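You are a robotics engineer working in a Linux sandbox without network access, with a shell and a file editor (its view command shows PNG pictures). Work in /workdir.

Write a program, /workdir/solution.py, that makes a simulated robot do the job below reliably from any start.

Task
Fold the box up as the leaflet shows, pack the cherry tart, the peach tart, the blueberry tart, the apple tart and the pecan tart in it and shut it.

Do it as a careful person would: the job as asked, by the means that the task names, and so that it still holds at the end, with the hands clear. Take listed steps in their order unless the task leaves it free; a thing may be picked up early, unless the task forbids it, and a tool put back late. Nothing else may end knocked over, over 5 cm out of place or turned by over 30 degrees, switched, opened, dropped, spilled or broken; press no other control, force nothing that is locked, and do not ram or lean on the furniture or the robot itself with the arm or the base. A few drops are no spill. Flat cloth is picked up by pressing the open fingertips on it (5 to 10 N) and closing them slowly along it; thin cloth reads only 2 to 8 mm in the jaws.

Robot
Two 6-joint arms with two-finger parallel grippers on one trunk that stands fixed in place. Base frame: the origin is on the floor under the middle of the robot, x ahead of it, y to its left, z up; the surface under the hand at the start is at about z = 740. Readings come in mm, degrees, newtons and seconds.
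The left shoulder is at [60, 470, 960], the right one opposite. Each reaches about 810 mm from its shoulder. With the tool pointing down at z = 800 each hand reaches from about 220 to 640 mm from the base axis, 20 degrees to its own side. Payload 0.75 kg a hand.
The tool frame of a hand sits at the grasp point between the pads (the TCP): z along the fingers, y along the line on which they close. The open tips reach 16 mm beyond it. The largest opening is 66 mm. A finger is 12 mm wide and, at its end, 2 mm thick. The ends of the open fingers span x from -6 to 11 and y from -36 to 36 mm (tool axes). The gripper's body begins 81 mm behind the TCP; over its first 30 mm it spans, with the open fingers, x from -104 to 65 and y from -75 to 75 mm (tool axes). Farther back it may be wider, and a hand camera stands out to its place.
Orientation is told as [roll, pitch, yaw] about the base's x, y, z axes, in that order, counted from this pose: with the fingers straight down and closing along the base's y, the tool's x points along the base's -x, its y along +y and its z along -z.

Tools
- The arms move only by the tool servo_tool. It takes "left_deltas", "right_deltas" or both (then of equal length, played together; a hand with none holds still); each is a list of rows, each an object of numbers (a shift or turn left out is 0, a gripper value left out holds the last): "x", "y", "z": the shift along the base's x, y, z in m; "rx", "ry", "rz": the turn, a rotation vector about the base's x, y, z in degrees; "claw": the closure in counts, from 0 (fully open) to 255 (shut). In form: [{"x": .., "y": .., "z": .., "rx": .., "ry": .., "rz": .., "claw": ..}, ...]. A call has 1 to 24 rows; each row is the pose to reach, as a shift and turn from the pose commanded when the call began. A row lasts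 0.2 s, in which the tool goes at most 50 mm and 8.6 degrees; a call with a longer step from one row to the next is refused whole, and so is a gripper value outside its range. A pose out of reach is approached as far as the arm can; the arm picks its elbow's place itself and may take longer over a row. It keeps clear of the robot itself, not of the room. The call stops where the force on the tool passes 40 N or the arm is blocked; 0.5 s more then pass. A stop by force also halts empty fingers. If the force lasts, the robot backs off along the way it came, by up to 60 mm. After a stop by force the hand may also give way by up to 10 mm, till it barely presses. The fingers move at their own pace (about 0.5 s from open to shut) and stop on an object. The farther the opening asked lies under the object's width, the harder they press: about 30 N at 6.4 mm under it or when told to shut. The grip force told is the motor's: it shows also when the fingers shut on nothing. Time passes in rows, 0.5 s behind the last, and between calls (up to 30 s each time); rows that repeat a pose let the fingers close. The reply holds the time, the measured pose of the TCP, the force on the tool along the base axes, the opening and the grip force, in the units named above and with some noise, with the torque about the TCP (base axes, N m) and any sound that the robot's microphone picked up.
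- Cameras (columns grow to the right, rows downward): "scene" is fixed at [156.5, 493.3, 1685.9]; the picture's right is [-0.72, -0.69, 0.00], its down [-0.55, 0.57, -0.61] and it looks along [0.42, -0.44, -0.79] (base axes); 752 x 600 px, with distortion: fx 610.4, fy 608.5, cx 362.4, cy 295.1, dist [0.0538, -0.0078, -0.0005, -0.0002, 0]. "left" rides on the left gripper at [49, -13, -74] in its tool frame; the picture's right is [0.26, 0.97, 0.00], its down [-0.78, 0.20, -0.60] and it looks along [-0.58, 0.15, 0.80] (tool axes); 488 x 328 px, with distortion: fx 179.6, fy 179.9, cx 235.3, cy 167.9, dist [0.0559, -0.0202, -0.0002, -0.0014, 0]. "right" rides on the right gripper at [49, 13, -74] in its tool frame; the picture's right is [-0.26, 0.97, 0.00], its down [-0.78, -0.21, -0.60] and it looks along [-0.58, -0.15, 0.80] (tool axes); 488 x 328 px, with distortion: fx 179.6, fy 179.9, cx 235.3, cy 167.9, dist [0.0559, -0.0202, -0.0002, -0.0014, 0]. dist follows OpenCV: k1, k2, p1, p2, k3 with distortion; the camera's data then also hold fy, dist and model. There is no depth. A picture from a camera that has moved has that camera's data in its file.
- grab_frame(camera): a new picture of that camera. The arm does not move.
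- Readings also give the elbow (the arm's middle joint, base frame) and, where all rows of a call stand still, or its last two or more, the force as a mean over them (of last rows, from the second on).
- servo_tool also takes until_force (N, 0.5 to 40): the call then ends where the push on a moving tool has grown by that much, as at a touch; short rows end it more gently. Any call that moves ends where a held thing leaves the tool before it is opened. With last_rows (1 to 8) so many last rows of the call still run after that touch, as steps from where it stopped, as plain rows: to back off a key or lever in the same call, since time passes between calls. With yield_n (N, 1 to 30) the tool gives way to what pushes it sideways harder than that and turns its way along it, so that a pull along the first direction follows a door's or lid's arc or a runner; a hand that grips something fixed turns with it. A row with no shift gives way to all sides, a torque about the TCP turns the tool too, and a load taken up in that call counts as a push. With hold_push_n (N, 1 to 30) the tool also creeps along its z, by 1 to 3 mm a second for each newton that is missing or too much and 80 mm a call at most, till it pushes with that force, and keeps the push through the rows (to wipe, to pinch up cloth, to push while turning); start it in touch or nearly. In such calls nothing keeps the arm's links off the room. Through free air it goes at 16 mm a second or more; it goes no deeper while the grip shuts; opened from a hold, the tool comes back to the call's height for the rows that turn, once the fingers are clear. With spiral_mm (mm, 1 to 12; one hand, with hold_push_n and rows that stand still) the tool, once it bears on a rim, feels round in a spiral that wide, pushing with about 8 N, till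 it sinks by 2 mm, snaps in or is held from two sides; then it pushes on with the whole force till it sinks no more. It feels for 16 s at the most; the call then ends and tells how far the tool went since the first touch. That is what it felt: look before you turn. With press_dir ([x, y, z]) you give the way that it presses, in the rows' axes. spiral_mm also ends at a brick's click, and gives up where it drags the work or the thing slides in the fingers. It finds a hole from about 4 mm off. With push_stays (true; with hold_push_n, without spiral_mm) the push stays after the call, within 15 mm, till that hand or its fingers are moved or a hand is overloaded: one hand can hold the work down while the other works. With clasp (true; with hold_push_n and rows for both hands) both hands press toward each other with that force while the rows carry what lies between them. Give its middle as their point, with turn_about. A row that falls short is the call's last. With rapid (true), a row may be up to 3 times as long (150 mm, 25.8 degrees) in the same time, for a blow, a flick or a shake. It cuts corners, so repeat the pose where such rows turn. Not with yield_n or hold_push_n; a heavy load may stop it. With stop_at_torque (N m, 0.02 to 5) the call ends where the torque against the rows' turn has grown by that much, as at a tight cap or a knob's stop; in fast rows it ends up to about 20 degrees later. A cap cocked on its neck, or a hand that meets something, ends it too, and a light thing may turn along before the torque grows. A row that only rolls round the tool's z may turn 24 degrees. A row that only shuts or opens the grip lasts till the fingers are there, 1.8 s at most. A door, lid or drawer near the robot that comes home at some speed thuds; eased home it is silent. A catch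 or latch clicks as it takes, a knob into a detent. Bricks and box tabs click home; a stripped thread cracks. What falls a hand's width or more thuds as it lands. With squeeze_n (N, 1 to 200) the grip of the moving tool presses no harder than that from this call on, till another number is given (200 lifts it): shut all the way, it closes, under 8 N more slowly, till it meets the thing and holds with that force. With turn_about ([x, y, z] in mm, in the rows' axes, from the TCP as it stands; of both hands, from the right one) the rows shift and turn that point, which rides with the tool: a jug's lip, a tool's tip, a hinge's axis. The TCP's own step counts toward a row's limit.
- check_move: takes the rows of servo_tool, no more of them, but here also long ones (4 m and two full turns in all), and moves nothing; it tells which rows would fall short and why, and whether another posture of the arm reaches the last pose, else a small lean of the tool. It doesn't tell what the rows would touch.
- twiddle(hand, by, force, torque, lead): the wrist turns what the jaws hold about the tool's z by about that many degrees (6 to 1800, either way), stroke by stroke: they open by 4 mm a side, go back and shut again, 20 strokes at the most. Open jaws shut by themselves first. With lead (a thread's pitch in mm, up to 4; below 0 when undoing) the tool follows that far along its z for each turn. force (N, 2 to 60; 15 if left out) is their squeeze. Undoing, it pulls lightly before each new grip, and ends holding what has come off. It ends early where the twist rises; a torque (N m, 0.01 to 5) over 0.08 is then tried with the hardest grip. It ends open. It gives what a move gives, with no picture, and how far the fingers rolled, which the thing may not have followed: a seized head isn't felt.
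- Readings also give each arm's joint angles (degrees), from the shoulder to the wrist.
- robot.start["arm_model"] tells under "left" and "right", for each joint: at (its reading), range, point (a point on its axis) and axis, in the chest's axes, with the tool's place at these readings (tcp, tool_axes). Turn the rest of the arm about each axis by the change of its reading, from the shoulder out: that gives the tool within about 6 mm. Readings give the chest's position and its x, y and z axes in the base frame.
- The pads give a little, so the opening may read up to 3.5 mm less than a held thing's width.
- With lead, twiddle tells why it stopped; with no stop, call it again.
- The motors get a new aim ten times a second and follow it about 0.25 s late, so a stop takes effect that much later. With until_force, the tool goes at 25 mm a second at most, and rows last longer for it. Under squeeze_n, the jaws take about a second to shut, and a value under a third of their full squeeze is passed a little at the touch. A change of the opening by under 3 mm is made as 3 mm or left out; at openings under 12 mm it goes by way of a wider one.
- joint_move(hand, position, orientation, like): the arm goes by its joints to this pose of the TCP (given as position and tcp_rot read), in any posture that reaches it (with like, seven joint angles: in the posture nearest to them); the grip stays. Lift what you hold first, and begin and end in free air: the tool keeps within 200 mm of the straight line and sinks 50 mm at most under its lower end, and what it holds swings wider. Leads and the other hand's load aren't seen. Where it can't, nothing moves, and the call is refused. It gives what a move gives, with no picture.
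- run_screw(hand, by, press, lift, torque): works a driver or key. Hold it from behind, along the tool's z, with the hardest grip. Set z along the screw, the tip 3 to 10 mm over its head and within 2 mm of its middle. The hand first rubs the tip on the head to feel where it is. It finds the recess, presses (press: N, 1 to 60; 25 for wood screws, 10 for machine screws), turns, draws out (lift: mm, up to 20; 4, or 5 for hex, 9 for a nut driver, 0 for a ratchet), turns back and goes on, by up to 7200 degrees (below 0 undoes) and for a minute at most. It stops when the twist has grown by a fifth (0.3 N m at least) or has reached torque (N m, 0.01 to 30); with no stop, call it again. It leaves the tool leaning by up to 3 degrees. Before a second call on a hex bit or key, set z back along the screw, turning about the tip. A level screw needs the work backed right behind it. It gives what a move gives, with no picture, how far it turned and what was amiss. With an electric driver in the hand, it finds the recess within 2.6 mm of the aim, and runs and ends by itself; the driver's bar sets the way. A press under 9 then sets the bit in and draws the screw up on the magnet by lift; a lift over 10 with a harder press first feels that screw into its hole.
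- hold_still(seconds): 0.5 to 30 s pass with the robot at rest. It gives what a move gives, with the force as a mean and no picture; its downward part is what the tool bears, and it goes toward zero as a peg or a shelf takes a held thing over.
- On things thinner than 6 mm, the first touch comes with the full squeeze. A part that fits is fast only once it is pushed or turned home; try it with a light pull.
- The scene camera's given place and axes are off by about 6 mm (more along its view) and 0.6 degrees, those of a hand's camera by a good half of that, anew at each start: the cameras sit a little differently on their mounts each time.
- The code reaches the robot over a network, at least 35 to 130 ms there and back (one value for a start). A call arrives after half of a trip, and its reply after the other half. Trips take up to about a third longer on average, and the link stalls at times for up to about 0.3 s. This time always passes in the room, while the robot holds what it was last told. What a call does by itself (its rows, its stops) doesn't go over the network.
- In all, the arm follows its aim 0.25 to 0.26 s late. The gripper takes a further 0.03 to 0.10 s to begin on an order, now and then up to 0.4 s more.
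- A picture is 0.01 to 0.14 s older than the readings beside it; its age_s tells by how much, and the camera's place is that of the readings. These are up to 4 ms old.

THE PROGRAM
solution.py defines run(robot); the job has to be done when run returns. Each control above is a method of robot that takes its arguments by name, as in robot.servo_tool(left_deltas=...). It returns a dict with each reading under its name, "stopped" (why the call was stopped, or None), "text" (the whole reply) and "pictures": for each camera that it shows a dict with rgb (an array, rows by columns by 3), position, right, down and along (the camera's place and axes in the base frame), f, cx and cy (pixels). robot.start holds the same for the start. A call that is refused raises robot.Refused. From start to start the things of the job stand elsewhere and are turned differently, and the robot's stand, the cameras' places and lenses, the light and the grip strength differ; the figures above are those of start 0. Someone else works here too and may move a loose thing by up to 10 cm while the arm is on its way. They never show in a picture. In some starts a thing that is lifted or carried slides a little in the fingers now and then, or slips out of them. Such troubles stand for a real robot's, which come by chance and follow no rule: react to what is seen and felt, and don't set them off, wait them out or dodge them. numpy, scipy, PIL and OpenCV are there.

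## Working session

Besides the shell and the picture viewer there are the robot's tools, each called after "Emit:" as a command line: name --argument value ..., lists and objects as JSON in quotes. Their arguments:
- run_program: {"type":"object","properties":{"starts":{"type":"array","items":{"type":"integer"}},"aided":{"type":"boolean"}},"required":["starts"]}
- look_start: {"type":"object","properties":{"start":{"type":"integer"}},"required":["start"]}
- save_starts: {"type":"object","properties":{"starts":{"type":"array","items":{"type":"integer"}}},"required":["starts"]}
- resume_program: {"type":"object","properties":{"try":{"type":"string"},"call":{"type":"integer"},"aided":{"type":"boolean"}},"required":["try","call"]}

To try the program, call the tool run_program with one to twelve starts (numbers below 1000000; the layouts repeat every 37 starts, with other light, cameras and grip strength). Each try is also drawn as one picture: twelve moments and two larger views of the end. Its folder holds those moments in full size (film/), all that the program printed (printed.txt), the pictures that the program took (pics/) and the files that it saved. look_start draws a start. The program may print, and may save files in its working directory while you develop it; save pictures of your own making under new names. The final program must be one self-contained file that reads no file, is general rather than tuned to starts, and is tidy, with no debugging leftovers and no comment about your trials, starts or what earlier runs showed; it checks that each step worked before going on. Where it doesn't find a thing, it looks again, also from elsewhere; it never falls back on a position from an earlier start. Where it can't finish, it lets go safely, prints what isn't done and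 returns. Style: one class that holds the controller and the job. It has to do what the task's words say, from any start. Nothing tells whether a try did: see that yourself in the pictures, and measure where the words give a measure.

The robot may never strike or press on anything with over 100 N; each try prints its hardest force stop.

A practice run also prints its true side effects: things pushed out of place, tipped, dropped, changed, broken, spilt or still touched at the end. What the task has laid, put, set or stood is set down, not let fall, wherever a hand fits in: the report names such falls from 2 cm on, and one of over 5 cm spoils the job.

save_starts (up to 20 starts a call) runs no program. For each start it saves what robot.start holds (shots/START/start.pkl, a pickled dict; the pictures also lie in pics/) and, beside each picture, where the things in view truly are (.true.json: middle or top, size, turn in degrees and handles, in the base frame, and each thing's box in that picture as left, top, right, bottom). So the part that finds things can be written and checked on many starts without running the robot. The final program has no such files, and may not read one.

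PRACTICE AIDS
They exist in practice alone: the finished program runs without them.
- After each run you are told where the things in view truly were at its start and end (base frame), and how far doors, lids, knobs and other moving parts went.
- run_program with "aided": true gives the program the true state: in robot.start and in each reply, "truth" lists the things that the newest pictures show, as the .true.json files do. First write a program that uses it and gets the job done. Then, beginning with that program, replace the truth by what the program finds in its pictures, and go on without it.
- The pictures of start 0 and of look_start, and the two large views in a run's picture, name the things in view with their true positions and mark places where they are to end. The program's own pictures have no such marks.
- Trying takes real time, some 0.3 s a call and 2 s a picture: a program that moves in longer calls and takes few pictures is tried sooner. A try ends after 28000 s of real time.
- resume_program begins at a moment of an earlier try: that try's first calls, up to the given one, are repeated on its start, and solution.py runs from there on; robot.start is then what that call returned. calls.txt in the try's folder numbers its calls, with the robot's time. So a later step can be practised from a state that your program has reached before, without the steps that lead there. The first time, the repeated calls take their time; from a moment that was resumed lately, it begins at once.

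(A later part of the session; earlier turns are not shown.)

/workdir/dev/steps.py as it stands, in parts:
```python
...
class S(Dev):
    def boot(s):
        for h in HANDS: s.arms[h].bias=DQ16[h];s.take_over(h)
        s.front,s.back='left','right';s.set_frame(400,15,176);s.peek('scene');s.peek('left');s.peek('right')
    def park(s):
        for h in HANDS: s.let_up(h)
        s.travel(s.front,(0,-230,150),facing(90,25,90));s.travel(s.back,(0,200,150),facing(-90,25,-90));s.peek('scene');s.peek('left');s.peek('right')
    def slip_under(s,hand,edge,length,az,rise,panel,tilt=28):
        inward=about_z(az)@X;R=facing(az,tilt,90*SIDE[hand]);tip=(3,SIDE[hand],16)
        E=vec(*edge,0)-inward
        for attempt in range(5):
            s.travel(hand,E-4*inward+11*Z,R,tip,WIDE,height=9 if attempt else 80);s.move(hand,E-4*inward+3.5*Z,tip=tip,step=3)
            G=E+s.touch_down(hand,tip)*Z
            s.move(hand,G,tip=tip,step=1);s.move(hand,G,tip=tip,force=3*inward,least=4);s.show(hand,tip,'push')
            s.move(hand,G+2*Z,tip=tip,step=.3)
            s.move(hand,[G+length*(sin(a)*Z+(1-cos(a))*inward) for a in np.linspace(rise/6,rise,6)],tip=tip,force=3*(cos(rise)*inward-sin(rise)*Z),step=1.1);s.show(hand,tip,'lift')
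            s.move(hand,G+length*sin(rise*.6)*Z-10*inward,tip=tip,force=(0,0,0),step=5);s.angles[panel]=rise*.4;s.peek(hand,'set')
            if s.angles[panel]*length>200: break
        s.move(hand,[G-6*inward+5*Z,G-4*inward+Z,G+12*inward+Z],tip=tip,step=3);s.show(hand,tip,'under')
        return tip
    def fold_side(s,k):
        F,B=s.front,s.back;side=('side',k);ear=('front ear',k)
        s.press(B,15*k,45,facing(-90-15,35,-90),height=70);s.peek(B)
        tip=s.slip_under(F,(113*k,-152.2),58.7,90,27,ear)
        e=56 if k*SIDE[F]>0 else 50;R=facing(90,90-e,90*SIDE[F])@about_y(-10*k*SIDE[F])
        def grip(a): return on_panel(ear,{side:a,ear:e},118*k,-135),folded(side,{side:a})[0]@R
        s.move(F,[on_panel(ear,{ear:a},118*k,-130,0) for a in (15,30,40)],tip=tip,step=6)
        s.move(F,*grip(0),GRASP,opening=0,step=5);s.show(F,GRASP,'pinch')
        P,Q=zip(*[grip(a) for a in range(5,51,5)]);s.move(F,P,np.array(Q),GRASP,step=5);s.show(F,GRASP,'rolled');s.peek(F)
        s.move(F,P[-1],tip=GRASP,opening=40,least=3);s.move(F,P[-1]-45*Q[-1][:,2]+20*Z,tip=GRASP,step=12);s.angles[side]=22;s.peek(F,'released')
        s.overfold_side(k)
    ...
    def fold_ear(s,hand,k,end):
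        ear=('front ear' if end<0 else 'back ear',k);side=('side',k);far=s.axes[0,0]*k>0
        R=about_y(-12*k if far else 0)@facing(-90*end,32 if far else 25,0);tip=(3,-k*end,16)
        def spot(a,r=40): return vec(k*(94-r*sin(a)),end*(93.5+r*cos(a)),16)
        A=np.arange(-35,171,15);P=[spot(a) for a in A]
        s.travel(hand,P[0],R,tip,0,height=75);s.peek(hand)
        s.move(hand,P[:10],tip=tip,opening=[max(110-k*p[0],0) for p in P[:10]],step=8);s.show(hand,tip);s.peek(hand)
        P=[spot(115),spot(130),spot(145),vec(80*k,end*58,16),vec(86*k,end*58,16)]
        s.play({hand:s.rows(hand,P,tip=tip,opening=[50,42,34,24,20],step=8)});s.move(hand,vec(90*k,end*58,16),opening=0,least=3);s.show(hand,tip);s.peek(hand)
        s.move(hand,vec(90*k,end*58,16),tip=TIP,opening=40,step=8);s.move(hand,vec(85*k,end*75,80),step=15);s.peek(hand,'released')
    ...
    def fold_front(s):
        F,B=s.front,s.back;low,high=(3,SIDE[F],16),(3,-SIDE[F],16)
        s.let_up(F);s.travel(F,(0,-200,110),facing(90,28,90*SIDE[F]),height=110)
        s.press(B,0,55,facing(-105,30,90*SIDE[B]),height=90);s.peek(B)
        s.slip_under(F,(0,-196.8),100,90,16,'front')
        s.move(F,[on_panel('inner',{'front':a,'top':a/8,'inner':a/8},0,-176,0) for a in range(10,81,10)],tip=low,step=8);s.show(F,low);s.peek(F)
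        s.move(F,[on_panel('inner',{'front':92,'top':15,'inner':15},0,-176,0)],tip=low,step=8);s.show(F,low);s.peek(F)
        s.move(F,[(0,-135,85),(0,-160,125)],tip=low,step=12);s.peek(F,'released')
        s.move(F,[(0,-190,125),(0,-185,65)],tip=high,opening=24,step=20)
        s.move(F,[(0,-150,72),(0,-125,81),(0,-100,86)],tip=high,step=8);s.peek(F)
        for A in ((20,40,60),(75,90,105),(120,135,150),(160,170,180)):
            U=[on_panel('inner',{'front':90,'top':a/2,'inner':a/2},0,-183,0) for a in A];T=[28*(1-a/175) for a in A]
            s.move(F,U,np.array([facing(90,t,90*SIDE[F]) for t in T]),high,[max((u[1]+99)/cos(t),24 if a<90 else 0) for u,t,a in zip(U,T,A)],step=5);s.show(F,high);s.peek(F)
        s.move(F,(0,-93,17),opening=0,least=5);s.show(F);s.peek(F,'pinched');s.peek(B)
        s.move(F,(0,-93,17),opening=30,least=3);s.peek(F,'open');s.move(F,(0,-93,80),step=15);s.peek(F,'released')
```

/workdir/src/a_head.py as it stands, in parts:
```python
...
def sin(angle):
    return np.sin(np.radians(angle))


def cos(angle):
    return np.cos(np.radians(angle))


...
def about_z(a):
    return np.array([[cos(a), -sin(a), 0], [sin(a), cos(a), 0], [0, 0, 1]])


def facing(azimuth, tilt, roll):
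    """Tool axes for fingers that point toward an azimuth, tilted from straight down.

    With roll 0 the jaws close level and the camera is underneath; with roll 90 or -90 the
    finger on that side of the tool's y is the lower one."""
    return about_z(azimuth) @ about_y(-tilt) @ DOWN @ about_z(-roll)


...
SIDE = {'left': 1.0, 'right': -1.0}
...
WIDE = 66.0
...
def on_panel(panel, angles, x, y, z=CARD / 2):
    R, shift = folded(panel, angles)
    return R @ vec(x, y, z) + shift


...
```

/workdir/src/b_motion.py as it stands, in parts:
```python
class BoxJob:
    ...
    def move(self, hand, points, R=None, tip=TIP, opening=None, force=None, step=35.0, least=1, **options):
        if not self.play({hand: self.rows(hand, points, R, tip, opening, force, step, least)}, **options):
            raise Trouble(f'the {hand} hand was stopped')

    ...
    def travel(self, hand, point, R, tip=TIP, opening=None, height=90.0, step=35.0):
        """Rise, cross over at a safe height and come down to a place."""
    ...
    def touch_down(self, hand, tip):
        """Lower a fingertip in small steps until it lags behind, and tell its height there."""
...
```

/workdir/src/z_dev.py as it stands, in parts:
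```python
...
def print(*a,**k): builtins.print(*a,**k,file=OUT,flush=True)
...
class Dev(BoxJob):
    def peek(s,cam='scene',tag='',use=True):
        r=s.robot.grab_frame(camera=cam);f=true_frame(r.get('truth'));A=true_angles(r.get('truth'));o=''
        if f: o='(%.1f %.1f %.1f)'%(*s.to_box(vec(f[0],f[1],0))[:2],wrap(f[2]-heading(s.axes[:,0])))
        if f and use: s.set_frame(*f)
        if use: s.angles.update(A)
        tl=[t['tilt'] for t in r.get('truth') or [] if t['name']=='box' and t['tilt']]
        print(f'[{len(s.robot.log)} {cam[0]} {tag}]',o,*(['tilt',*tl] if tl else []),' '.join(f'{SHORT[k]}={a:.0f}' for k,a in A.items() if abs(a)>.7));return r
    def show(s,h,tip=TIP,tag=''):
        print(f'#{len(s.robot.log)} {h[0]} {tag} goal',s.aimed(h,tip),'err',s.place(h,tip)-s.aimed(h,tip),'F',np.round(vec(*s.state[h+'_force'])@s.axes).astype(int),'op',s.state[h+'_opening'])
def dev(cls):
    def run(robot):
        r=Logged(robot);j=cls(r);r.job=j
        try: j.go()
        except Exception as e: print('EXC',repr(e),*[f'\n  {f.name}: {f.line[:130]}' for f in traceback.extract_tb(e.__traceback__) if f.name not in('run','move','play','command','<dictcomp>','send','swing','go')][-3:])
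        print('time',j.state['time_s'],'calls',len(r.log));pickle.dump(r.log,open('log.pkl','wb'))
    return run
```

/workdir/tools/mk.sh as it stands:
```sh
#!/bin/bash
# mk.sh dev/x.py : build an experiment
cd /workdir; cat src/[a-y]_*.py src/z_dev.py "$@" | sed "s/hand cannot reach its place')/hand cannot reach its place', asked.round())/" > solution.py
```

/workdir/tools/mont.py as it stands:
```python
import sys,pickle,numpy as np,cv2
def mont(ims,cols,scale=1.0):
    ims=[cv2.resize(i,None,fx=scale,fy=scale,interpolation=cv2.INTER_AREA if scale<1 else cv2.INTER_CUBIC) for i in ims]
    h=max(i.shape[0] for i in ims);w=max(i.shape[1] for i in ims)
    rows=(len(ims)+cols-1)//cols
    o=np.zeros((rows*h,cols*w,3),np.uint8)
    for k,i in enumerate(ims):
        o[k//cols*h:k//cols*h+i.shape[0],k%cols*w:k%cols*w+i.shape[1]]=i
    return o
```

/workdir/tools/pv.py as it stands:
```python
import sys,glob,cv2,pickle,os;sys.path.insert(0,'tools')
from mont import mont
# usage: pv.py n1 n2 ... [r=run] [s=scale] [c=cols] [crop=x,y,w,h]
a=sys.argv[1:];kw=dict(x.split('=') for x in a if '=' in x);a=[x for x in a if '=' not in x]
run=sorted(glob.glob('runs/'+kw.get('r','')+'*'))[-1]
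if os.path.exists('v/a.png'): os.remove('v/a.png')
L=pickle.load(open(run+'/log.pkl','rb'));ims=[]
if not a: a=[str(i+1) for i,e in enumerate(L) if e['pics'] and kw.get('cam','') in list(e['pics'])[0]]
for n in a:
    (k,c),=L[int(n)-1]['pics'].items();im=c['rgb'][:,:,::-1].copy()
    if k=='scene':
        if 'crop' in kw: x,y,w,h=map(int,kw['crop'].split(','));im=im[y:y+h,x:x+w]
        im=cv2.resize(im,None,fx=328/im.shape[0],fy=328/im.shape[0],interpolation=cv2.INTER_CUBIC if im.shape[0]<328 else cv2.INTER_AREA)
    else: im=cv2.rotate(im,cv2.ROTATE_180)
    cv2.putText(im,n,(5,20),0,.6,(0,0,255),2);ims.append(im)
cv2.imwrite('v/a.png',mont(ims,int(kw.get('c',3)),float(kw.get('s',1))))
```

```bash
cd /workdir; cat $(ls -d runs/*|tail -1)/out.txt
```

```text
[1 s ] (-9.8 -14.9 8.4) top=1 inner=1 S-=72 FE-=89 S+=72 FE+=89
[2 l ] (0.0 0.0 0.0) top=1 inner=1 S-=72 FE-=89 S+=72 FE+=89
[3 r ] (0.0 0.0 0.0) top=1 inner=1 S-=72 FE-=89 S+=72 FE+=89
[7 r ] (-0.1 0.3 0.1) top=1 inner=1 S-=59 FE-=89 BE-=-7 S+=72 FE+=89
#8 r  goal [-54.6  86.6  16. ] err [-4.3  6.2 -0.9] F [8 9 3] op 54.3
[9 r ] (-0.3 -0.0 -0.1) top=1 inner=1 S-=71 FE-=89 BE-=100 S+=72 FE+=89
#11 r  goal [-90.  58.  16.] err [-17.3  18.2   5.8] F [-16   2  -1] op 5.5
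[12 r ] (-6.4 -5.5 6.4) top=1 inner=1 S-=92 FE-=89 BE-=172 S+=72 FE+=89
[15 r released] (-4.5 -2.2 5.0) top=1 inner=1 S-=75 FE-=89 BE-=91 S+=72 FE+=89
[18 r ] (0.1 -0.1 -0.1) top=1 inner=1 S-=75 FE-=89 S+=70 FE+=89 BE+=-3
#19 r  goal [54.6 86.6 16. ] err [1.3 1.  0.3] F [4 4 2] op 56.9
[20 r ] (-0.7 0.2 0.1) top=1 inner=1 S-=75 FE-=89 S+=75 FE+=89 BE+=110
#22 r  goal [90. 58. 16.] err [-2.2  0.2  2.2] F [11  7  6] op 7.5
[23 r ] (4.3 1.3 -0.9) top=1 inner=1 S-=75 FE-=89 S+=91 FE+=89 BE+=172
[26 r released] (0.0 0.0 0.0) top=1 inner=1 S-=75 FE-=89 S+=69 FE+=89 BE+=92
[32 s ] (4.8 -24.5 0.7) top=1 inner=1 FE-=89 BE-=91 FE+=89
[33 l ] (0.0 0.0 0.0) top=1 inner=1 FE-=89 BE-=91 FE+=89
[34 r ] (0.0 0.0 0.0) top=1 inner=1 FE-=89 BE-=91 FE+=89
[40 r ] (0.0 0.0 0.1) top=1 inner=1 S-=74 FE-=89 BE-=91 S+=69 FE+=89 BE+=92
#50 l push goal [   0.  -197.8    2.1] err [ 0.8  0.6 -0.5] F [-3 -4  1] op 66.0
#53 l lift goal [   0.  -193.9   29.6] err [ 4.8  3.  -0.8] F [ 1 -2 -4] op 66.0
[55 l set] (0.3 1.0 0.0) S-=74 FE-=89 BE-=91 S+=69 FE+=89 BE+=92
#67 l push goal [   0.  -197.8    1.6] err [-0.5 -0.1  0.2] F [-6 -4 -4] op 66.0
#70 l lift goal [   0.  -193.9   29.1] err [3.6 4.7 1.9] F [ 1 -1 -4] op 65.8
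[72 l set] (0.9 0.4 0.1) top=1 inner=1 S-=74 FE-=89 BE-=91 S+=69 FE+=89 BE+=92
#84 l push goal [   0.  -197.8    1.4] err [1.7 1.2 0.1] F [-1 -2 -4] op 66.0
#87 l lift goal [  -0.  -193.9   29. ] err [ 4.3  3.7 -0.4] F [ 0 -1 -5] op 66.0
[89 l set] (0.1 0.4 0.1) S-=74 FE-=89 BE-=91 S+=69 FE+=89 BE+=92
#100 l push goal [   0.  -197.8    1.4] err [-1.5 -0.2  0.2] F [-7 -5 -1] op 66.0
#103 l lift goal [   0.  -193.9   28.9] err [3.3 5.  1.8] F [ 1  0 -3] op 65.8
[105 l set] (-0.3 1.1 0.0) S-=74 FE-=89 BE-=91 S+=69 FE+=89 BE+=92
#116 l push goal [   0.  -197.8    1.2] err [-1.7 -0.2  0.4] F [-2 -9 -1] op 66.0
#119 l lift goal [   0.  -193.9   28.8] err [ 0.6  0.4 -1.6] F [-1 -9 -3] op 66.0
[121 l set] (0.0 0.0 0.0) S-=74 FE-=89 BE-=91 S+=69 FE+=89 BE+=92
#122 l under goal [  -0.  -185.8    2.2] err [-4.  -9.3 -0.7] F [  8 -25  17] op 66.0
#123 l  goal [  -0.  -102.    80.2] err [ 0.3 -1.1 -0.5] F [ 3 -6  1] op 65.8
[124 l ] (-2.5 10.1 0.2) S-=74 FE-=89 BE-=90 S+=69 FE+=89 BE+=92
#125 l  goal [  0.  -81.   77.7] err [-0.3  0.8  0.4] F [ 3 -6  0] op 65.8
[126 l ] (0.0 0.0 0.0) S-=74 FE-=89 BE-=90 S+=69 FE+=89 BE+=92
[128 l released] (-0.1 -0.2 0.1) S-=74 FE-=89 BE-=90 S+=69 FE+=89 BE+=92
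[131 l ] (-0.1 -0.2 0.0) S-=74 FE-=89 BE-=90 S+=69 FE+=89 BE+=92
#132 l  goal [  0.  -66.3  72.5] err [-0.8 -1.   0.5] F [ 3 -5  1] op 34.2
[133 l ] (0.1 -0.2 -0.2) S-=74 FE-=89 BE-=90 S+=69 FE+=89 BE+=92
#134 l  goal [ -0.  -59.9  46.8] err [-0.4 -0.5  1.1] F [ 4 -5  0] op 40.2
[135 l ] (0.0 0.0 0.0) S-=74 FE-=89 BE-=90 S+=69 FE+=89 BE+=92
#136 l  goal [ -0.  -72.6  24.4] err [-0.3 -0.2  1. ] F [ 3 -7  2] op 26.3
[137 l ] (-0.1 -0.2 -0.0) S-=74 FE-=89 BE-=90 S+=69 FE+=89 BE+=92
#138 l  goal [  0.  -88.   17.6] err [-0.7  0.3  0.8] F [ 3 -6  1] op 11.2
[139 l ] (0.0 0.0 0.0) S-=74 FE-=89 BE-=90 S+=69 FE+=89 BE+=92
#140 l  goal [ -0. -93.  17.] err [-1.   1.   0.4] F [ 2 -5  3] op 0.0
[141 l pinched] (0.2 -0.1 0.0) S-=74 FE-=89 BE-=90 S+=69 FE+=89 BE+=92
[142 r ] (-0.1 -0.2 -0.1) S-=74 FE-=89 BE-=90 S+=69 FE+=89 BE+=92
[144 l open] (0.0 0.0 0.0) S-=74 FE-=89 BE-=90 S+=69 FE+=89 BE+=92
[146 l released] (0.0 0.0 0.0) S-=74 FE-=89 BE-=90 S+=69 FE+=89 BE+=92
[153 s ] (0.9 0.8 0.3) FE-=89 BE-=90 FE+=89 BE+=92
[154 l ] (0.0 0.0 0.0) FE-=89 BE-=90 FE+=89 BE+=92
[155 r ] (0.0 0.0 0.0) FE-=89 BE-=90 FE+=89 BE+=92
time 446.7 calls 155
```

```bash
cd /workdir && python3 tools/pv.py 7 9 12 15 32 124 c=3 s=0.9 && cat tools/lg.py && python3 - <<'E'
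import pickle,numpy as np
np.set_printoptions(precision=1,suppress=True,linewidth=200)
L=pickle.load(open('runs/031_start16/log.pkl','rb'))
for i in (7,8,10,11,13,14):
    e=L[i-1];print(i,e['r']['right_joint angles'],e['arms']['right']['q'],e['r']['right_position'],e['r']['right_force'],e['r']['left_force'],e['r']['right_grasp_force'])
print(L[10]['r']['text'][:600])
E
```

```text
import sys,glob,pickle,re
exec(open('dev/kin.py').read())
a=sys.argv[1:];kw=dict(x.split('=') for x in a if '=' in x);a=[int(x) for x in a if '=' not in x]
L=pickle.load(open(sorted(glob.glob('runs/'+kw.get('r','')+'*'))[-1]+'/log.pkl','rb'))
for n in range(a[0],a[1]+1):
    e=L[n-1];r=e['r']
    if e['kind']=='pic': continue
    print(n,*[f"{h[0]} {V(*r[h+'_position'])} F{V(*r[h+'_force'])}" for h in HANDS],(r['stopped'] or '')[:60])
7 [30.3, 49.6, 0.0, 72.3, 41.1, 37.9, -102.0] [  30.7   50.8   72.9   40.4   38.2 -101.9] [543.7, -94.7, 788.9] [1.2, -0.8, 8.5] [-4.3, 4.1, 14.3] 15.8
8 [35.7, 48.1, 0.0, 77.3, 39.9, 33.9, -97.1] [ 36.4  48.2  77.1  39.9  34.  -97.4] [500.0, -66.0, 776.1] [-7.1, -9.4, 2.6] [-3.5, 3.5, 14.8] 0.2
10 [36.2, 53.3, 0.0, 66.4, 34.3, 37.0, -89.6] [ 38.2  53.6  66.6  35.   37.1 -90.1] [525.2, -45.2, 778.0] [-3.9, -13.5, 6.1] [-2.7, 7.3, 11.9] 2.3
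11 [36.3, 52.4, 0.0, 68.4, 35.2, 35.3, -90.5] [ 38.5  52.9  68.5  35.8  36.  -90.9] [523.0, -47.3, 777.8] [15.7, -1.2, -0.8] [-3.3, 7.0, 13.4] 21.6
13 [37.2, 56.5, 0.0, 60.7, 31.7, 39.1, -85.4] [ 39.1  56.9  60.2  32.4  39.2 -86.3] [529.0, -30.9, 773.1] [-4.0, -12.7, 3.7] [-4.8, 9.9, 19.2] 1.9
14 [37.8, 47.6, 0.0, 65.2, 30.4, 43.4, -84.3] [ 37.8  47.7  65.2  30.6  43.4 -84.6] [511.6, -31.0, 836.6] [7.9, 5.5, -3.4] [-2.3, 6.8, 13.6] 0.2
time_s: 265.7
left_position: [411.5, 95.0, 755.3]
left_tcp_rot: [-34.6, -3.9, 16.1]
left_force: [-3.3, 7.0, 13.4]
left_mean force: [-4.02, 6.57, 13.85]
left_ft_torque: [-0.06, 0.05, -0.05]
left_opening: 0.0
left_grasp_force: 17.2
left_joint angles: [41.0, 37.9, 0.0, 105.5, 72.5, 16.0, -11.7]
left_elbow: [234.0, 318.1, 1160.1]
right_position: [523.0, -47.3, 777.8]
right_tcp_rot: [-18.8, -29.6, 106.9]
right_force: [15.7, -1.2, -0.8]
right_mean force: [14.67, -1.79, 0.32]
right_ft_torque: [-0.09, 0.43, 0.16]
right_opening: 5.5
right_grasp_force: 21.6
right_joint angles: [36.3, 52.4, 0.0, 68.4, 35
```

View /workdir/v/a.png

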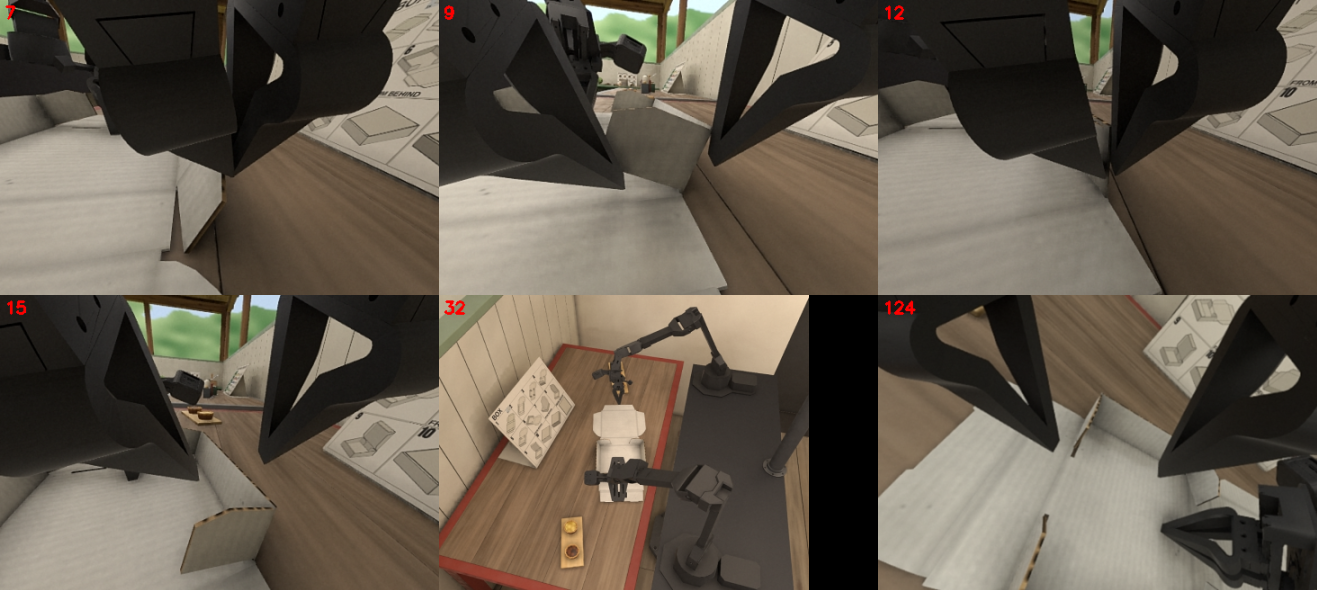

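```bash
cd /workdir && python3 - <<'E'
s=open('dev/steps.py').read()
a=s.index("    def slip_under");b=s.index("    def fold_side")
s=s[:a]+'''    def slip_under(s,hand,panel,edge,az,peak,tilt=28):
        inward=about_z(az)@X;R=facing(az,tilt,90*SIDE[hand]);tip=(3,SIDE[hand],16)
        def rim(t): return on_panel(panel,{**s.angles,**{p:a*t for p,a in peak.items()}},*edge)
        E=rim(0)*(1,1,0)-inward
        for attempt in range(5):
            s.travel(hand,E-4*inward+11*Z,R,tip,WIDE,height=9 if attempt else 80);s.move(hand,E-4*inward+3.5*Z,tip=tip,step=3)
            G=E+s.touch_down(hand,tip)*Z
            s.move(hand,G,tip=tip,step=1);s.move(hand,G,tip=tip,force=3*inward,least=4);s.show(hand,tip,'push')
            s.move(hand,G+2*Z,tip=tip,step=.3);P=[G+rim(t)-rim(0) for t in np.linspace(1/6,1,6)];rise=sum(peak.values())
            s.move(hand,P,tip=tip,force=3*(cos(rise)*inward-sin(rise)*Z),step=1.1);s.show(hand,tip,'lift');s.peek(hand,'top')
            s.move(hand,G+.6*(P[-1][2]-G[2])*Z-10*inward,tip=tip,force=(0,0,0),step=5);s.peek(hand,'set')
            if on_panel(panel,s.angles,*edge,0)[2]>3.4: break
        s.move(hand,[G-6*inward+5*Z,G-4*inward+Z,G+12*inward+Z],tip=tip,step=3);s.show(hand,tip,'under')
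        return tip
'''+s[b:]
s=s.replace("s.slip_under(F,(113*k,-152.2),58.7,90,27,ear)","s.slip_under(F,ear,(113*k,-152.2),90,{ear:27})")
s=s.replace("s.slip_under(F,(0,-196.8),100,90,16,'front')","s.slip_under(F,'inner',(0,-196.8),90,{'front':23,'top':13,'inner':12})")
s=s.replace("max(110-k*p[0],0)","np.clip(122-k*p[0],0,WIDE)").replace("opening=[50,42,34,24,20]","opening=[64,58,50,40,30]")
open('dev/steps.py','w').write(s)
E
cat > dev/f4.py <<'E'
class E(S):
    def go(s):
        s.boot()
        s.fold_front()
        s.park()
run=dev(E)
E
tools/mk.sh dev/steps.py dev/f4.py
```

```text
(no output)
```

Emit:
resume_program --try "031_start16" --call 31 --aided true

```text
start 16: the program ran to its end; ended at 151 s after 85 calls; force stops 0; side effects: none; picture: runs/032_start16/film.png
truly, at the start (base frame, mm): box middle [349.0, 18.0, 741.0], turned 176.0 degrees; cherry tart middle [596.0, -591.0, 760.0], turned 21.0 degrees; box inside top [349.0, 17.0, 743.0], turned 176.0 degrees; peach tart middle [568.0, -506.0, 760.0], turned 61.0 degrees; blueberry tart middle [531.0, -424.0, 760.0], turned 101.0 degrees; apple tart middle [508.0, 412.0, 760.0], turned 141.0 degrees; pecan tart middle [471.0, 499.0, 760.0], turned -179.0 degrees; box front wall middle [357.0, 139.0, 741.0], turned to -0.0 degrees (shut 90.0, open 0.0); box wall top middle [359.0, 166.0, 741.0], turned to -0.0 degrees (shut 90.0, open 0.0); box inner wall middle [361.0, 193.0, 741.0], turned to 0.0 degrees (shut 90.0, open 0.0); box right front ear middle [242.0, 149.0, 741.0], turned to -0.0 degrees (shut 90.0, open 0.0); box right side middle [233.0, 26.0, 741.0], turned to 0.0 degrees (shut 90.0, open 0.0); box left front ear middle [472.0, 133.0, 741.0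], turned to -0.0 degrees (shut 90.0, open 0.0); box left side middle [464.0, 10.0, 741.0], turned to 0.0 degrees (shut 90.0, open 0.0); box back wall middle [340.0, -102.0, 741.0], turned to -0.0 degrees (shut 90.0, open 0.0); box lid flap middle [325.0, -328.0, 741.0], turned to 0.0 degrees (shut 90.0, open 0.0)
truly, at the end (base frame, mm): box middle [391.0, -12.0, 742.0], turned -176.0 degrees; cherry tart middle [596.0, -591.0, 760.0], turned 21.0 degrees; box inside top [391.0, -13.0, 743.0], turned -176.0 degrees; peach tart middle [568.0, -506.0, 760.0], turned 61.0 degrees; blueberry tart middle [531.0, -424.0, 760.0], turned 101.0 degrees; apple tart middle [508.0, 412.0, 760.0], turned 141.0 degrees; pecan tart middle [471.0, 499.0, 760.0], turned -179.0 degrees; box inner wall middle [384.0, 101.0, 818.0], turned to 1.3 degrees (shut 90.0, open 0.0); box lid middle [406.0, -248.0, 741.0], turned to 0.0 degrees (shut 90.0, open 0.0); box back wall middle [399.0, -132.0, 741.0], turned to -0.0 degrees (shut 90.0, open 0.0); box wall top middle [384.0, 96.0, 792.0], turned to 1.4 degrees (shut 90.0, open 0.0); box left lid wing middle [512.0, -244.0, 742.0], turned to 0.1 degrees (shut 90.0, open 0.0); box right lid wing middle [301.0, -258.0, 742.0], turned to 0.0 degrees (shut 90.0, open 0.0); box front wall middle [385.0, 90.0, 765.0], turned to 77.1 degrees (shut 90.0, open 0.0); box left back ear middle [514.0, -124.0, 742.0], turned to 0.1 degrees (shut 90.0, open 0.0); box right back ear middle [284.0, -139.0, 742.0], turned to 0.1 degrees (shut 90.0, open 0.0)
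truly, parts that move: box front wall turns from 90 (shut) to 0 (open) degrees: -0 at the start, -0 to 139.1 on the way, 77.1 at the end; box wall top turns from 90 (shut) to 0 (open) degrees: -0 at the start, -0 to 8.9 on the way, 1.4 at the end; box inner wall turns from 90 (shut) to 0 (open) degrees: 0 at the start, 0 to 7.7 on the way, 1.3 at the end; box right front ear turns from 90 (shut) to 0 (open) degrees: -0 at the start, -0 to 0.1 on the way, 0.1 at the end; box right side turns from 90 (shut) to 0 (open) degrees: 0 at the start, 0 to 0.1 on the way, 0.1 at the end; box left front ear turns from 90 (shut) to 0 (open) degrees: -0 at the start, -0 to 0.1 on the way, 0.1 at the end; box left side turns from 90 (shut) to 0 (open) degrees: 0 at the start, 0 to 0.1 on the way, 0.1 at the end; box back wall turns from 90 (shut) to 0 (open) degrees: -0 at the start, -0 to -0 on the way, -0 at the end
```

```bash
cd /workdir; cat $(ls -d runs/*|tail -1)/out.txt; head -3 runs/031_start16/calls.txt; tail -3 runs/031_start16/calls.txt
```

```text
[1 s ] (-7.4 -20.0 7.5) 
[2 l ] (0.0 0.0 0.0) 
[3 r ] (0.0 0.0 0.0) 
[13 r ] (17.7 30.0 0.0) 
#25 l push goal [   0.  -197.8    1.5] err [-1.8  0.5 -0.1] F [  2 -13   7] op 66.0
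#29 l lift goal [  -0.  -177.6   58.1] err [ 4.2  3.6 -1.2] F [ 0 -1 -4] op 65.7
[30 l top] (0.2 0.8 -0.0) inner=1
[32 l set] (0.2 -0.0 -0.2) inner=1
#44 l push goal [  -0.  -197.8    1.5] err [-2.4  0.3  0. ] F [ -2 -10   4] op 66.0
#48 l lift goal [   0.  -177.6   58.1] err [ 4.4  1.1 -3.5] F [ 0 -2 -5] op 66.0
[49 l top] (0.4 0.2 0.2) front=27 top=9 inner=8
[51 l set] (0.0 0.0 0.0) front=8
#52 l under goal [   0.  -185.8    2.5] err [-0.9 -1.4 -0.6] F [ 5 -5  3] op 65.9
#53 l  goal [  -0.  -102.    80.2] err [-0.4 -2.1 -1. ] F [ 4 -7  2] op 65.9
[54 l ] (0.0 0.0 0.0) front=82 top=6 inner=5
#55 l  goal [  0.  -81.   77.7] err [-0.5 -2.2  0.1] F [ 6 -7  2] op 65.8
[56 l ] (0.0 0.0 0.0) front=97 top=6 inner=5
[58 l released] (0.0 0.0 0.0) front=47 top=1 inner=1
[61 l ] (0.0 0.0 0.0) front=87 top=3 inner=2
#62 l  goal [  0.  -66.3  72.5] err [-2.  -0.3  1.7] F [ 4 -6  3] op 34.5
[63 l ] (0.0 0.0 0.0) front=113 top=4 inner=3
#64 l  goal [ -0.  -59.9  46.8] err [-1.3  0.5  3.1] F [ 5 -6  4] op 40.6
[65 l ] (0.0 0.0 0.0) front=129 top=3 inner=3
#66 l  goal [ -0.  -72.6  24.4] err [-1.7  1.   3.8] F [ 4 -7  4] op 26.8
[67 l ] (0.0 0.0 0.0) front=138 top=1 inner=1
#68 l  goal [ -0.  -88.   17.6] err [-2.3 -0.8  3.1] F [ 5 -8  5] op 10.7
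[69 l ] (0.0 0.0 0.0) front=122 top=1 inner=1
#70 l  goal [  0. -93.  17.] err [-1.3 -0.7  1.3] F [ 3 -7  1] op 0.0
[71 l pinched] (0.0 0.0 0.0) front=112 top=2 inner=1
[72 r ] (0.0 0.0 0.0) front=112 top=2 inner=1
[74 l open] (-0.2 0.8 -0.2) front=139 top=1 inner=1
[76 l released] (0.0 0.0 0.0) front=106 top=1 inner=1
[83 s ] (2.2 13.2 0.2) front=77 top=1 inner=1
[84 l ] (0.0 0.0 0.0) front=77 top=1 inner=1
[85 r ] (0.0 0.0 0.0) front=77 top=1 inner=1
time 150.8 calls 85
1 0.1 s grab_frame
2 0.2 s grab_frame
3 0.3 s grab_frame
331 446.8 s grab_frame
332 446.9 s grab_frame
333 447.0 s grab_frame
```

```bash
cd /workdir; sed -n 205,212p runs/031_start16/calls.txt
```

```text
205 285.2 s servo_tool
206 286.0 s joint_move
207 288.1 s servo_tool
208 288.9 s servo_tool
209 292.2 s servo_tool
210 292.3 s grab_frame
211 292.4 s grab_frame
212 292.5 s grab_frame
```

Emit:
resume_program --try "031_start16" --call 209 --aided true

```text
start 16: the program ran to its end; ended at 372 s after 64 calls; force stops 0; side effects: none; picture: runs/033_start16/film.png
truly, at the start (base frame, mm): box middle [349.0, 18.0, 741.0], turned 176.0 degrees; cherry tart middle [596.0, -591.0, 760.0], turned 21.0 degrees; box inside top [349.0, 17.0, 743.0], turned 176.0 degrees; peach tart middle [568.0, -506.0, 760.0], turned 61.0 degrees; blueberry tart middle [531.0, -424.0, 760.0], turned 101.0 degrees; apple tart middle [508.0, 412.0, 760.0], turned 141.0 degrees; pecan tart middle [471.0, 499.0, 760.0], turned -179.0 degrees; box front wall middle [357.0, 139.0, 741.0], turned to -0.0 degrees (shut 90.0, open 0.0); box wall top middle [359.0, 166.0, 741.0], turned to -0.0 degrees (shut 90.0, open 0.0); box inner wall middle [361.0, 193.0, 741.0], turned to 0.0 degrees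 (shut 90.0, open 0.0); box right front ear middle [242.0, 149.0, 741.0], turned to -0.0 degrees (shut 90.0, open 0.0); box right side middle [233.0, 26.0, 741.0], turned to 0.0 degrees (shut 90.0, open 0.0); box left front ear middle [472.0, 133.0, 741.0], turned to -0.0 degrees (shut 90.0, open 0.0); box left side middle [464.0, 10.0, 741.0], turned to 0.0 degrees (shut 90.0, open 0.0); box back wall middle [340.0, -102.0, 741.0], turned to -0.0 degrees (shut 90.0, open 0.0); box lid flap middle [325.0, -328.0, 741.0], turned to 0.0 degrees (shut 90.0, open 0.0)
truly, at the end (base frame, mm): box middle [405.0, 55.0, 742.0], turned -164.0 degrees; cherry tart middle [596.0, -591.0, 760.0], turned 21.0 degrees; box inside top [406.0, 53.0, 743.0], turned -164.0 degrees; apple tart middle [508.0, 412.0, 760.0], turned 141.0 degrees; pecan tart middle [471.0, 499.0, 760.0], turned -179.0 degrees; box lid middle [469.0, -173.0, 741.0], turned to -0.0 degrees (shut 90.0, open 0.0); box wall top middle [373.0, 169.0, 785.0], turned to 77.6 degrees (shut 90.0, open 0.0); box inner wall middle [378.0, 150.0, 803.0], turned to 1.5 degrees (shut 90.0, open 0.0); box back wall middle [438.0, -62.0, 742.0], turned to 0.0 degrees (shut 90.0, open 0.0); box left back ear middle [504.0, -14.0, 774.0], turned to 90.7 degrees (shut 90.0, open 0.0); box front wall middle [376.0, 160.0, 762.0], turned to 58.5 degrees (shut 90.0, open 0.0); box right back ear middle [357.0, -55.0, 774.0], turned to 92.0 degrees (shut 90.0, open 0.0); box left lid wing middle [572.0, -147.0, 742.0], turned to 0.1 degrees (shut 90.0, open 0.0); box right lid wing middle [368.0, -205.0, 742.0], turned to 0.0 degrees (shut 90.0, open 0.0); box left front ear middle [453.0, 160.0, 775.0], turned to 99.2 degrees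 (shut 90.0, open 0.0); box lid flap middle [499.0, -280.0, 742.0], turned to 0.0 degrees (shut 90.0, open 0.0)
truly, parts that move: box front wall turns from 90 (shut) to 0 (open) degrees: -0 at the start, -0 to 105.9 on the way, 58.5 at the end; box wall top turns from 90 (shut) to 0 (open) degrees: -0 at the start, -0.1 to 135.5 on the way, 77.6 at the end; box inner wall turns from 90 (shut) to 0 (open) degrees: 0 at the start, 0 to 12.7 on the way, 1.5 at the end; box right front ear turns from 90 (shut) to 0 (open) degrees: -0 at the start, -0 to 107 on the way, 89.4 at the end; box right side turns from 90 (shut) to 0 (open) degrees: 0 at the start, 0 to 90.7 on the way, 67 at the end; box left front ear turns from 90 (shut) to 0 (open) degrees: -0 at the start, -0 to 170.2 on the way, 99.2 at the end; box left side turns from 90 (shut) to 0 (open) degrees: 0 at the start, 0 to 92 on the way, 65.6 at the end; box back wall turns from 90 (shut) to 0 (open) degrees: -0 at the start, -0 to -0 on the way, 0 at the end
```

```bash
cd /workdir; cat $(ls -d runs/*|tail -1)/out.txt
```

```text
[1 s ] (-4.0 -43.4 19.6) top=1 inner=1 FE-=89 BE-=91 FE+=89
[2 l ] (0.0 0.0 0.0) top=1 inner=1 FE-=89 BE-=91 FE+=89
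[3 r ] (0.0 0.0 0.0) top=1 inner=1 FE-=89 BE-=91 FE+=89
[11 r ] (0.5 0.9 0.3) top=1 inner=1 S-=74 FE-=89 BE-=91 S+=69 FE+=89 BE+=92
#23 l push goal [   0.  -197.8    1.4] err [-2.6  0.9  0.1] F [  2 -15  10] op 66.0
#27 l lift goal [  -0.  -177.6   58. ] err [ 3.1 -0.1 -2.6] F [ 1 -1 -6] op 66.0
[28 l top] (1.2 1.3 -0.3) front=26 top=10 inner=8 S-=74 FE-=89 BE-=91 S+=69 FE+=89 BE+=92
[30 l set] (0.0 0.0 0.0) front=6 S-=74 FE-=89 BE-=91 S+=69 FE+=89 BE+=92
#31 l under goal [  -0.  -185.8    2.4] err [-1.1 -1.2 -0.2] F [ 3 -7  2] op 66.0
#32 l  goal [   0.  -102.    80.2] err [-0.1 -3.2 -1.2] F [ 3 -7  0] op 66.0
[33 l ] (0.1 0.2 -0.0) front=81 top=6 inner=5 S-=74 FE-=89 BE-=91 S+=69 FE+=89 BE+=92
#34 l  goal [  0.  -81.   77.7] err [-0.2 -3.1 -0.1] F [ 4 -8  3] op 66.0
[35 l ] (0.0 0.0 0.0) front=96 top=8 inner=6 S-=73 FE-=118 BE-=91 S+=69 BE+=92
[37 l released] (0.0 0.0 0.0) front=47 top=1 inner=1 S-=73 FE-=89 BE-=91 S+=69 FE+=89 BE+=92
[40 l ] (0.0 0.0 0.0) front=88 top=3 inner=2 S-=73 FE-=89 BE-=91 S+=69 BE+=92
#41 l  goal [  0.  -66.3  72.5] err [-0.5  0.9  4.4] F [ 3 -6  6] op 34.8
[42 l ] (0.1 0.2 0.1) front=104 top=14 inner=12 S-=69 FE-=147 BE-=91 S+=68 BE+=92
#43 l  goal [  0.  -59.9  46.8] err [-1.6  5.2 11.1] F [ 4 -6 12] op 39.3
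[44 l ] (0.0 0.0 0.0) front=106 top=48 inner=13 S-=66 FE-=146 BE-=91 S+=67 BE+=92
#45 l  goal [  0.  -72.6  24.4] err [-1.4  5.9  7.7] F [ 3 -3  6] op 27.4
[46 l ] (0.0 0.0 0.0) front=103 top=112 inner=9 S-=66 FE-=170 BE-=91 S+=67 BE+=92
#47 l  goal [ -0.  -88.   17.6] err [-1.8 12.7 12.5] F [ 5 -4 14] op 18.6
[48 l ] (-0.1 -0.2 -0.1) front=99 top=135 S-=66 FE-=170 BE-=91 S+=67 BE+=92
#49 l  goal [  0. -93.  17.] err [-1.6  8.6 13. ] F [ 5 -7 17] op 18.5
[50 l pinched] (0.0 0.0 0.0) front=99 top=135 S-=66 FE-=170 BE-=91 S+=67 BE+=92
[51 r ] (0.0 0.0 0.0) front=99 top=135 S-=66 FE-=170 BE-=91 S+=67 BE+=92
[53 l open] (0.0 0.0 0.0) front=84 top=136 inner=6 S-=66 FE-=164 BE-=91 S+=67 BE+=92
[55 l released] (0.1 0.2 0.1) front=59 top=78 inner=2 S-=66 FE-=100 BE-=91 S+=67 BE+=92
[62 s ] (1.0 -0.3 -0.1) front=58 top=78 inner=2 FE-=99 BE-=91 BE+=92
[63 l ] (0.0 0.0 0.0) front=58 top=78 inner=2 FE-=99 BE-=91 BE+=92
[64 r ] (0.0 0.0 0.0) front=58 top=78 inner=2 FE-=99 BE-=91 BE+=92
time 371.1 calls 64
```

```bash
cd /workdir && python3 tools/pv.py 33 35 40 42 44 46 48 51 64 c=3 s=0.9
```

```text
(no output)
```

View /workdir/v/a.png

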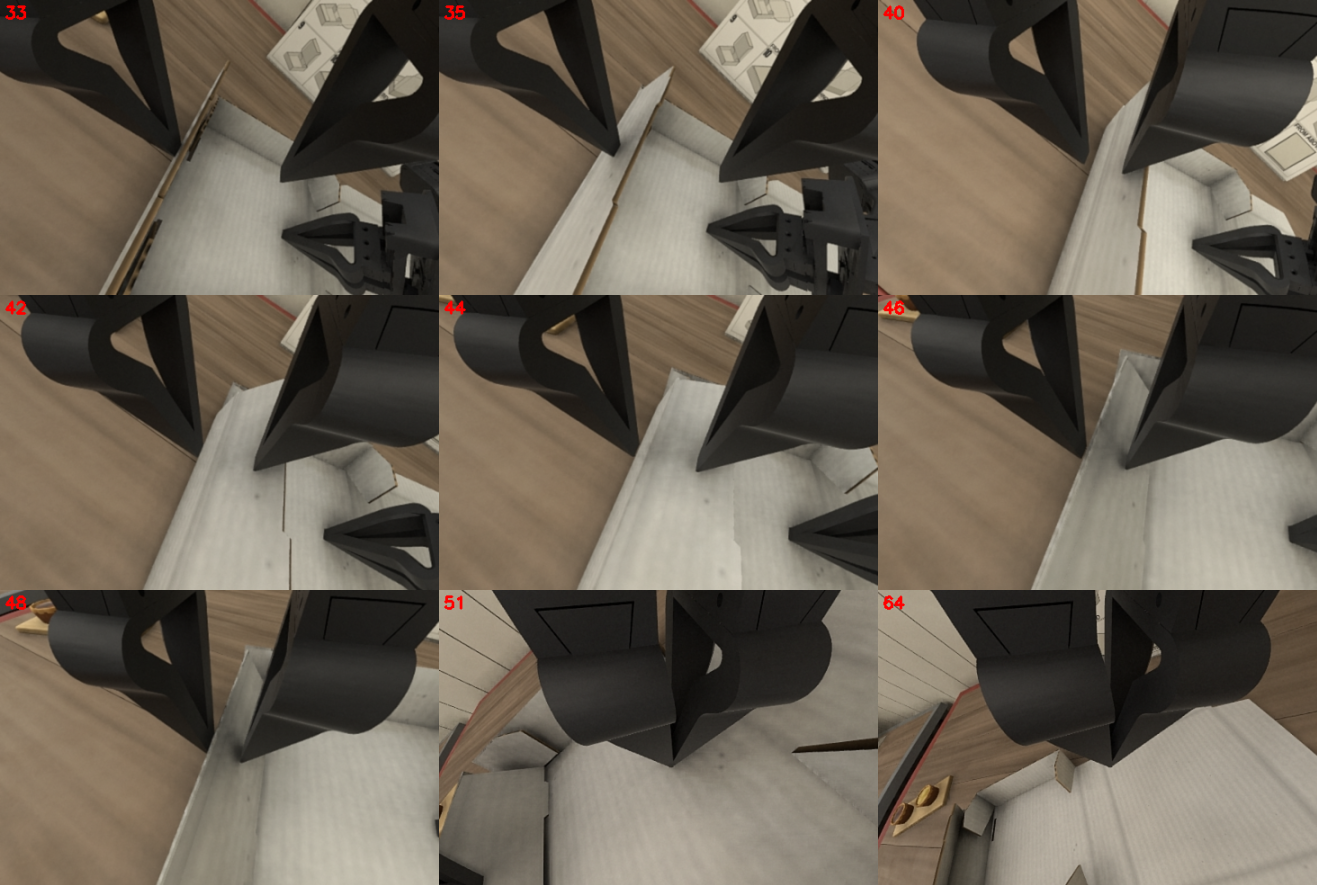

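```bash
cd /workdir
cat runs/029*/out.txt | tail -32; grep -h "parts that move" -r runs/029*/ 2>/dev/null | head -2 | cut -c1-900; ls runs/029*/
```

```text
#74 l lift goal [ 113.  -146.8   27.6] err [3.2 3.9 1.1] F [ 0  0 -5] op 66.0
[76 l set] (-0.1 1.6 0.6) inner=1 S-=83 BE-=-11 FE+=2 BE+=1
#88 l push goal [ 113.  -153.2    1. ] err [-0.2  0.7 -0.1] F [ -1 -11   2] op 66.0
#91 l lift goal [ 113.  -146.8   27.6] err [1.7 1.8 0.5] F [ 0 -4 -3] op 66.0
[93 l set] (0.2 0.6 0.8) inner=1 S-=83 BE-=-10 FE+=8 BE+=1
#94 l under goal [ 113.  -141.2    2. ] err [-0.8 -0.5  0.2] F [ 3 -5  2] op 66.0
#96 l pinch goal [ 118.  -116.7   35.9] err [ 1.4 -0.2  2.6] F [  6 -12  15] op 2.2
#97 l rolled goal [  82.2 -116.7   43.9] err [1.7 0.7 2.8] F [ 6 -4  4] op 2.1
[98 l ] (-0.7 1.7 0.5) inner=1 S-=83 BE-=-10 S+=45 FE+=57 BE+=1
[101 l released] (0.0 0.0 0.0) inner=1 S-=83 BE-=-10 S+=19 FE+=33 BE+=1
[106 l pressed] (0.2 -0.2 -0.2) inner=1 S-=83 BE-=-10 S+=16 FE+=-1 BE+=1
[109 l flat] (0.0 0.0 0.0) inner=1 S-=83 BE-=-10 S+=14 FE+=12 BE+=1
#113 l  goal [137.7 -65.   -1.4] err [-0.8  0.8  1.3] F [ 7 -5  5] op 66.0
#114 l  goal [125.7 -65.   21.6] err [ 1.1  0.5 -1. ] F [ 6  1 -5] op 66.0
[115 l ] (-0.8 -0.1 -0.2) inner=1 S-=83 BE-=-10 S+=42 FE+=12 BE+=1
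#116 l  goal [104.4 -65.   34.8] err [0.7 0.5 0.9] F [ 8 -4  2] op 66.0
[117 l ] (-0.6 0.0 -0.4) inner=1 S-=83 BE-=-10 S+=73 FE+=12 BE+=1
#118 l  goal [ 80.8 -65.   35.4] err [-1.7  1.6  2.4] F [11 -7  8] op 66.0
[119 l ] (-0.2 0.0 0.0) tilt 1 front=-3 top=1 inner=2 S-=83 BE-=-10 S+=111 FE+=12 BE+=1
#120 l  goal [ 65.3 -65.   25.5] err [-1.5  1.   2.9] F [10 -7  7] op 66.0
[121 l ] (-1.0 0.3 -0.5) inner=1 S-=83 BE-=-10 S+=136 FE+=-2 BE+=-3
#122 l  goal [ 56.8 -65.    9.1] err [ 1.5  1.7 10.8] F [ 14 -18  23] op 66.0
[123 l ] (-0.2 0.2 -0.1) inner=1 S-=83 BE-=-10 S+=153 FE+=-48 BE+=-47
#124 l  goal [ 56. -65.   3.] err [ 0.2  1.6 11.8] F [ 10 -17  24] op 66.0
[125 l ] (0.0 0.2 -0.0) inner=1 S-=83 BE-=-10 S+=160 FE+=-72 BE+=-77
#126 l  goal [ 56. -65.   3.] err [ 0.   1.5 11.5] F [ 10 -17  27] op 66.0
[127 l ] (-0.2 0.2 -0.1) inner=1 S-=83 BE-=-10 S+=161 FE+=-72 BE+=-78
[130 l released] (-0.0 -0.2 0.1) inner=1 S-=83 BE-=-10 S+=91 FE+=-38 BE+=-40
[137 s ] (0.4 0.4 0.2) inner=1 BE-=-10 BE+=-40
[138 l ] (0.0 0.0 0.0) inner=1 BE-=-10 BE+=-40
[139 r ] (0.0 0.0 0.0) inner=1 BE-=-10 BE+=-40
time 272.0 calls 139
calls.txt
film
film.png
log.pkl
out.txt
pics
printed.txt
solution.py
```

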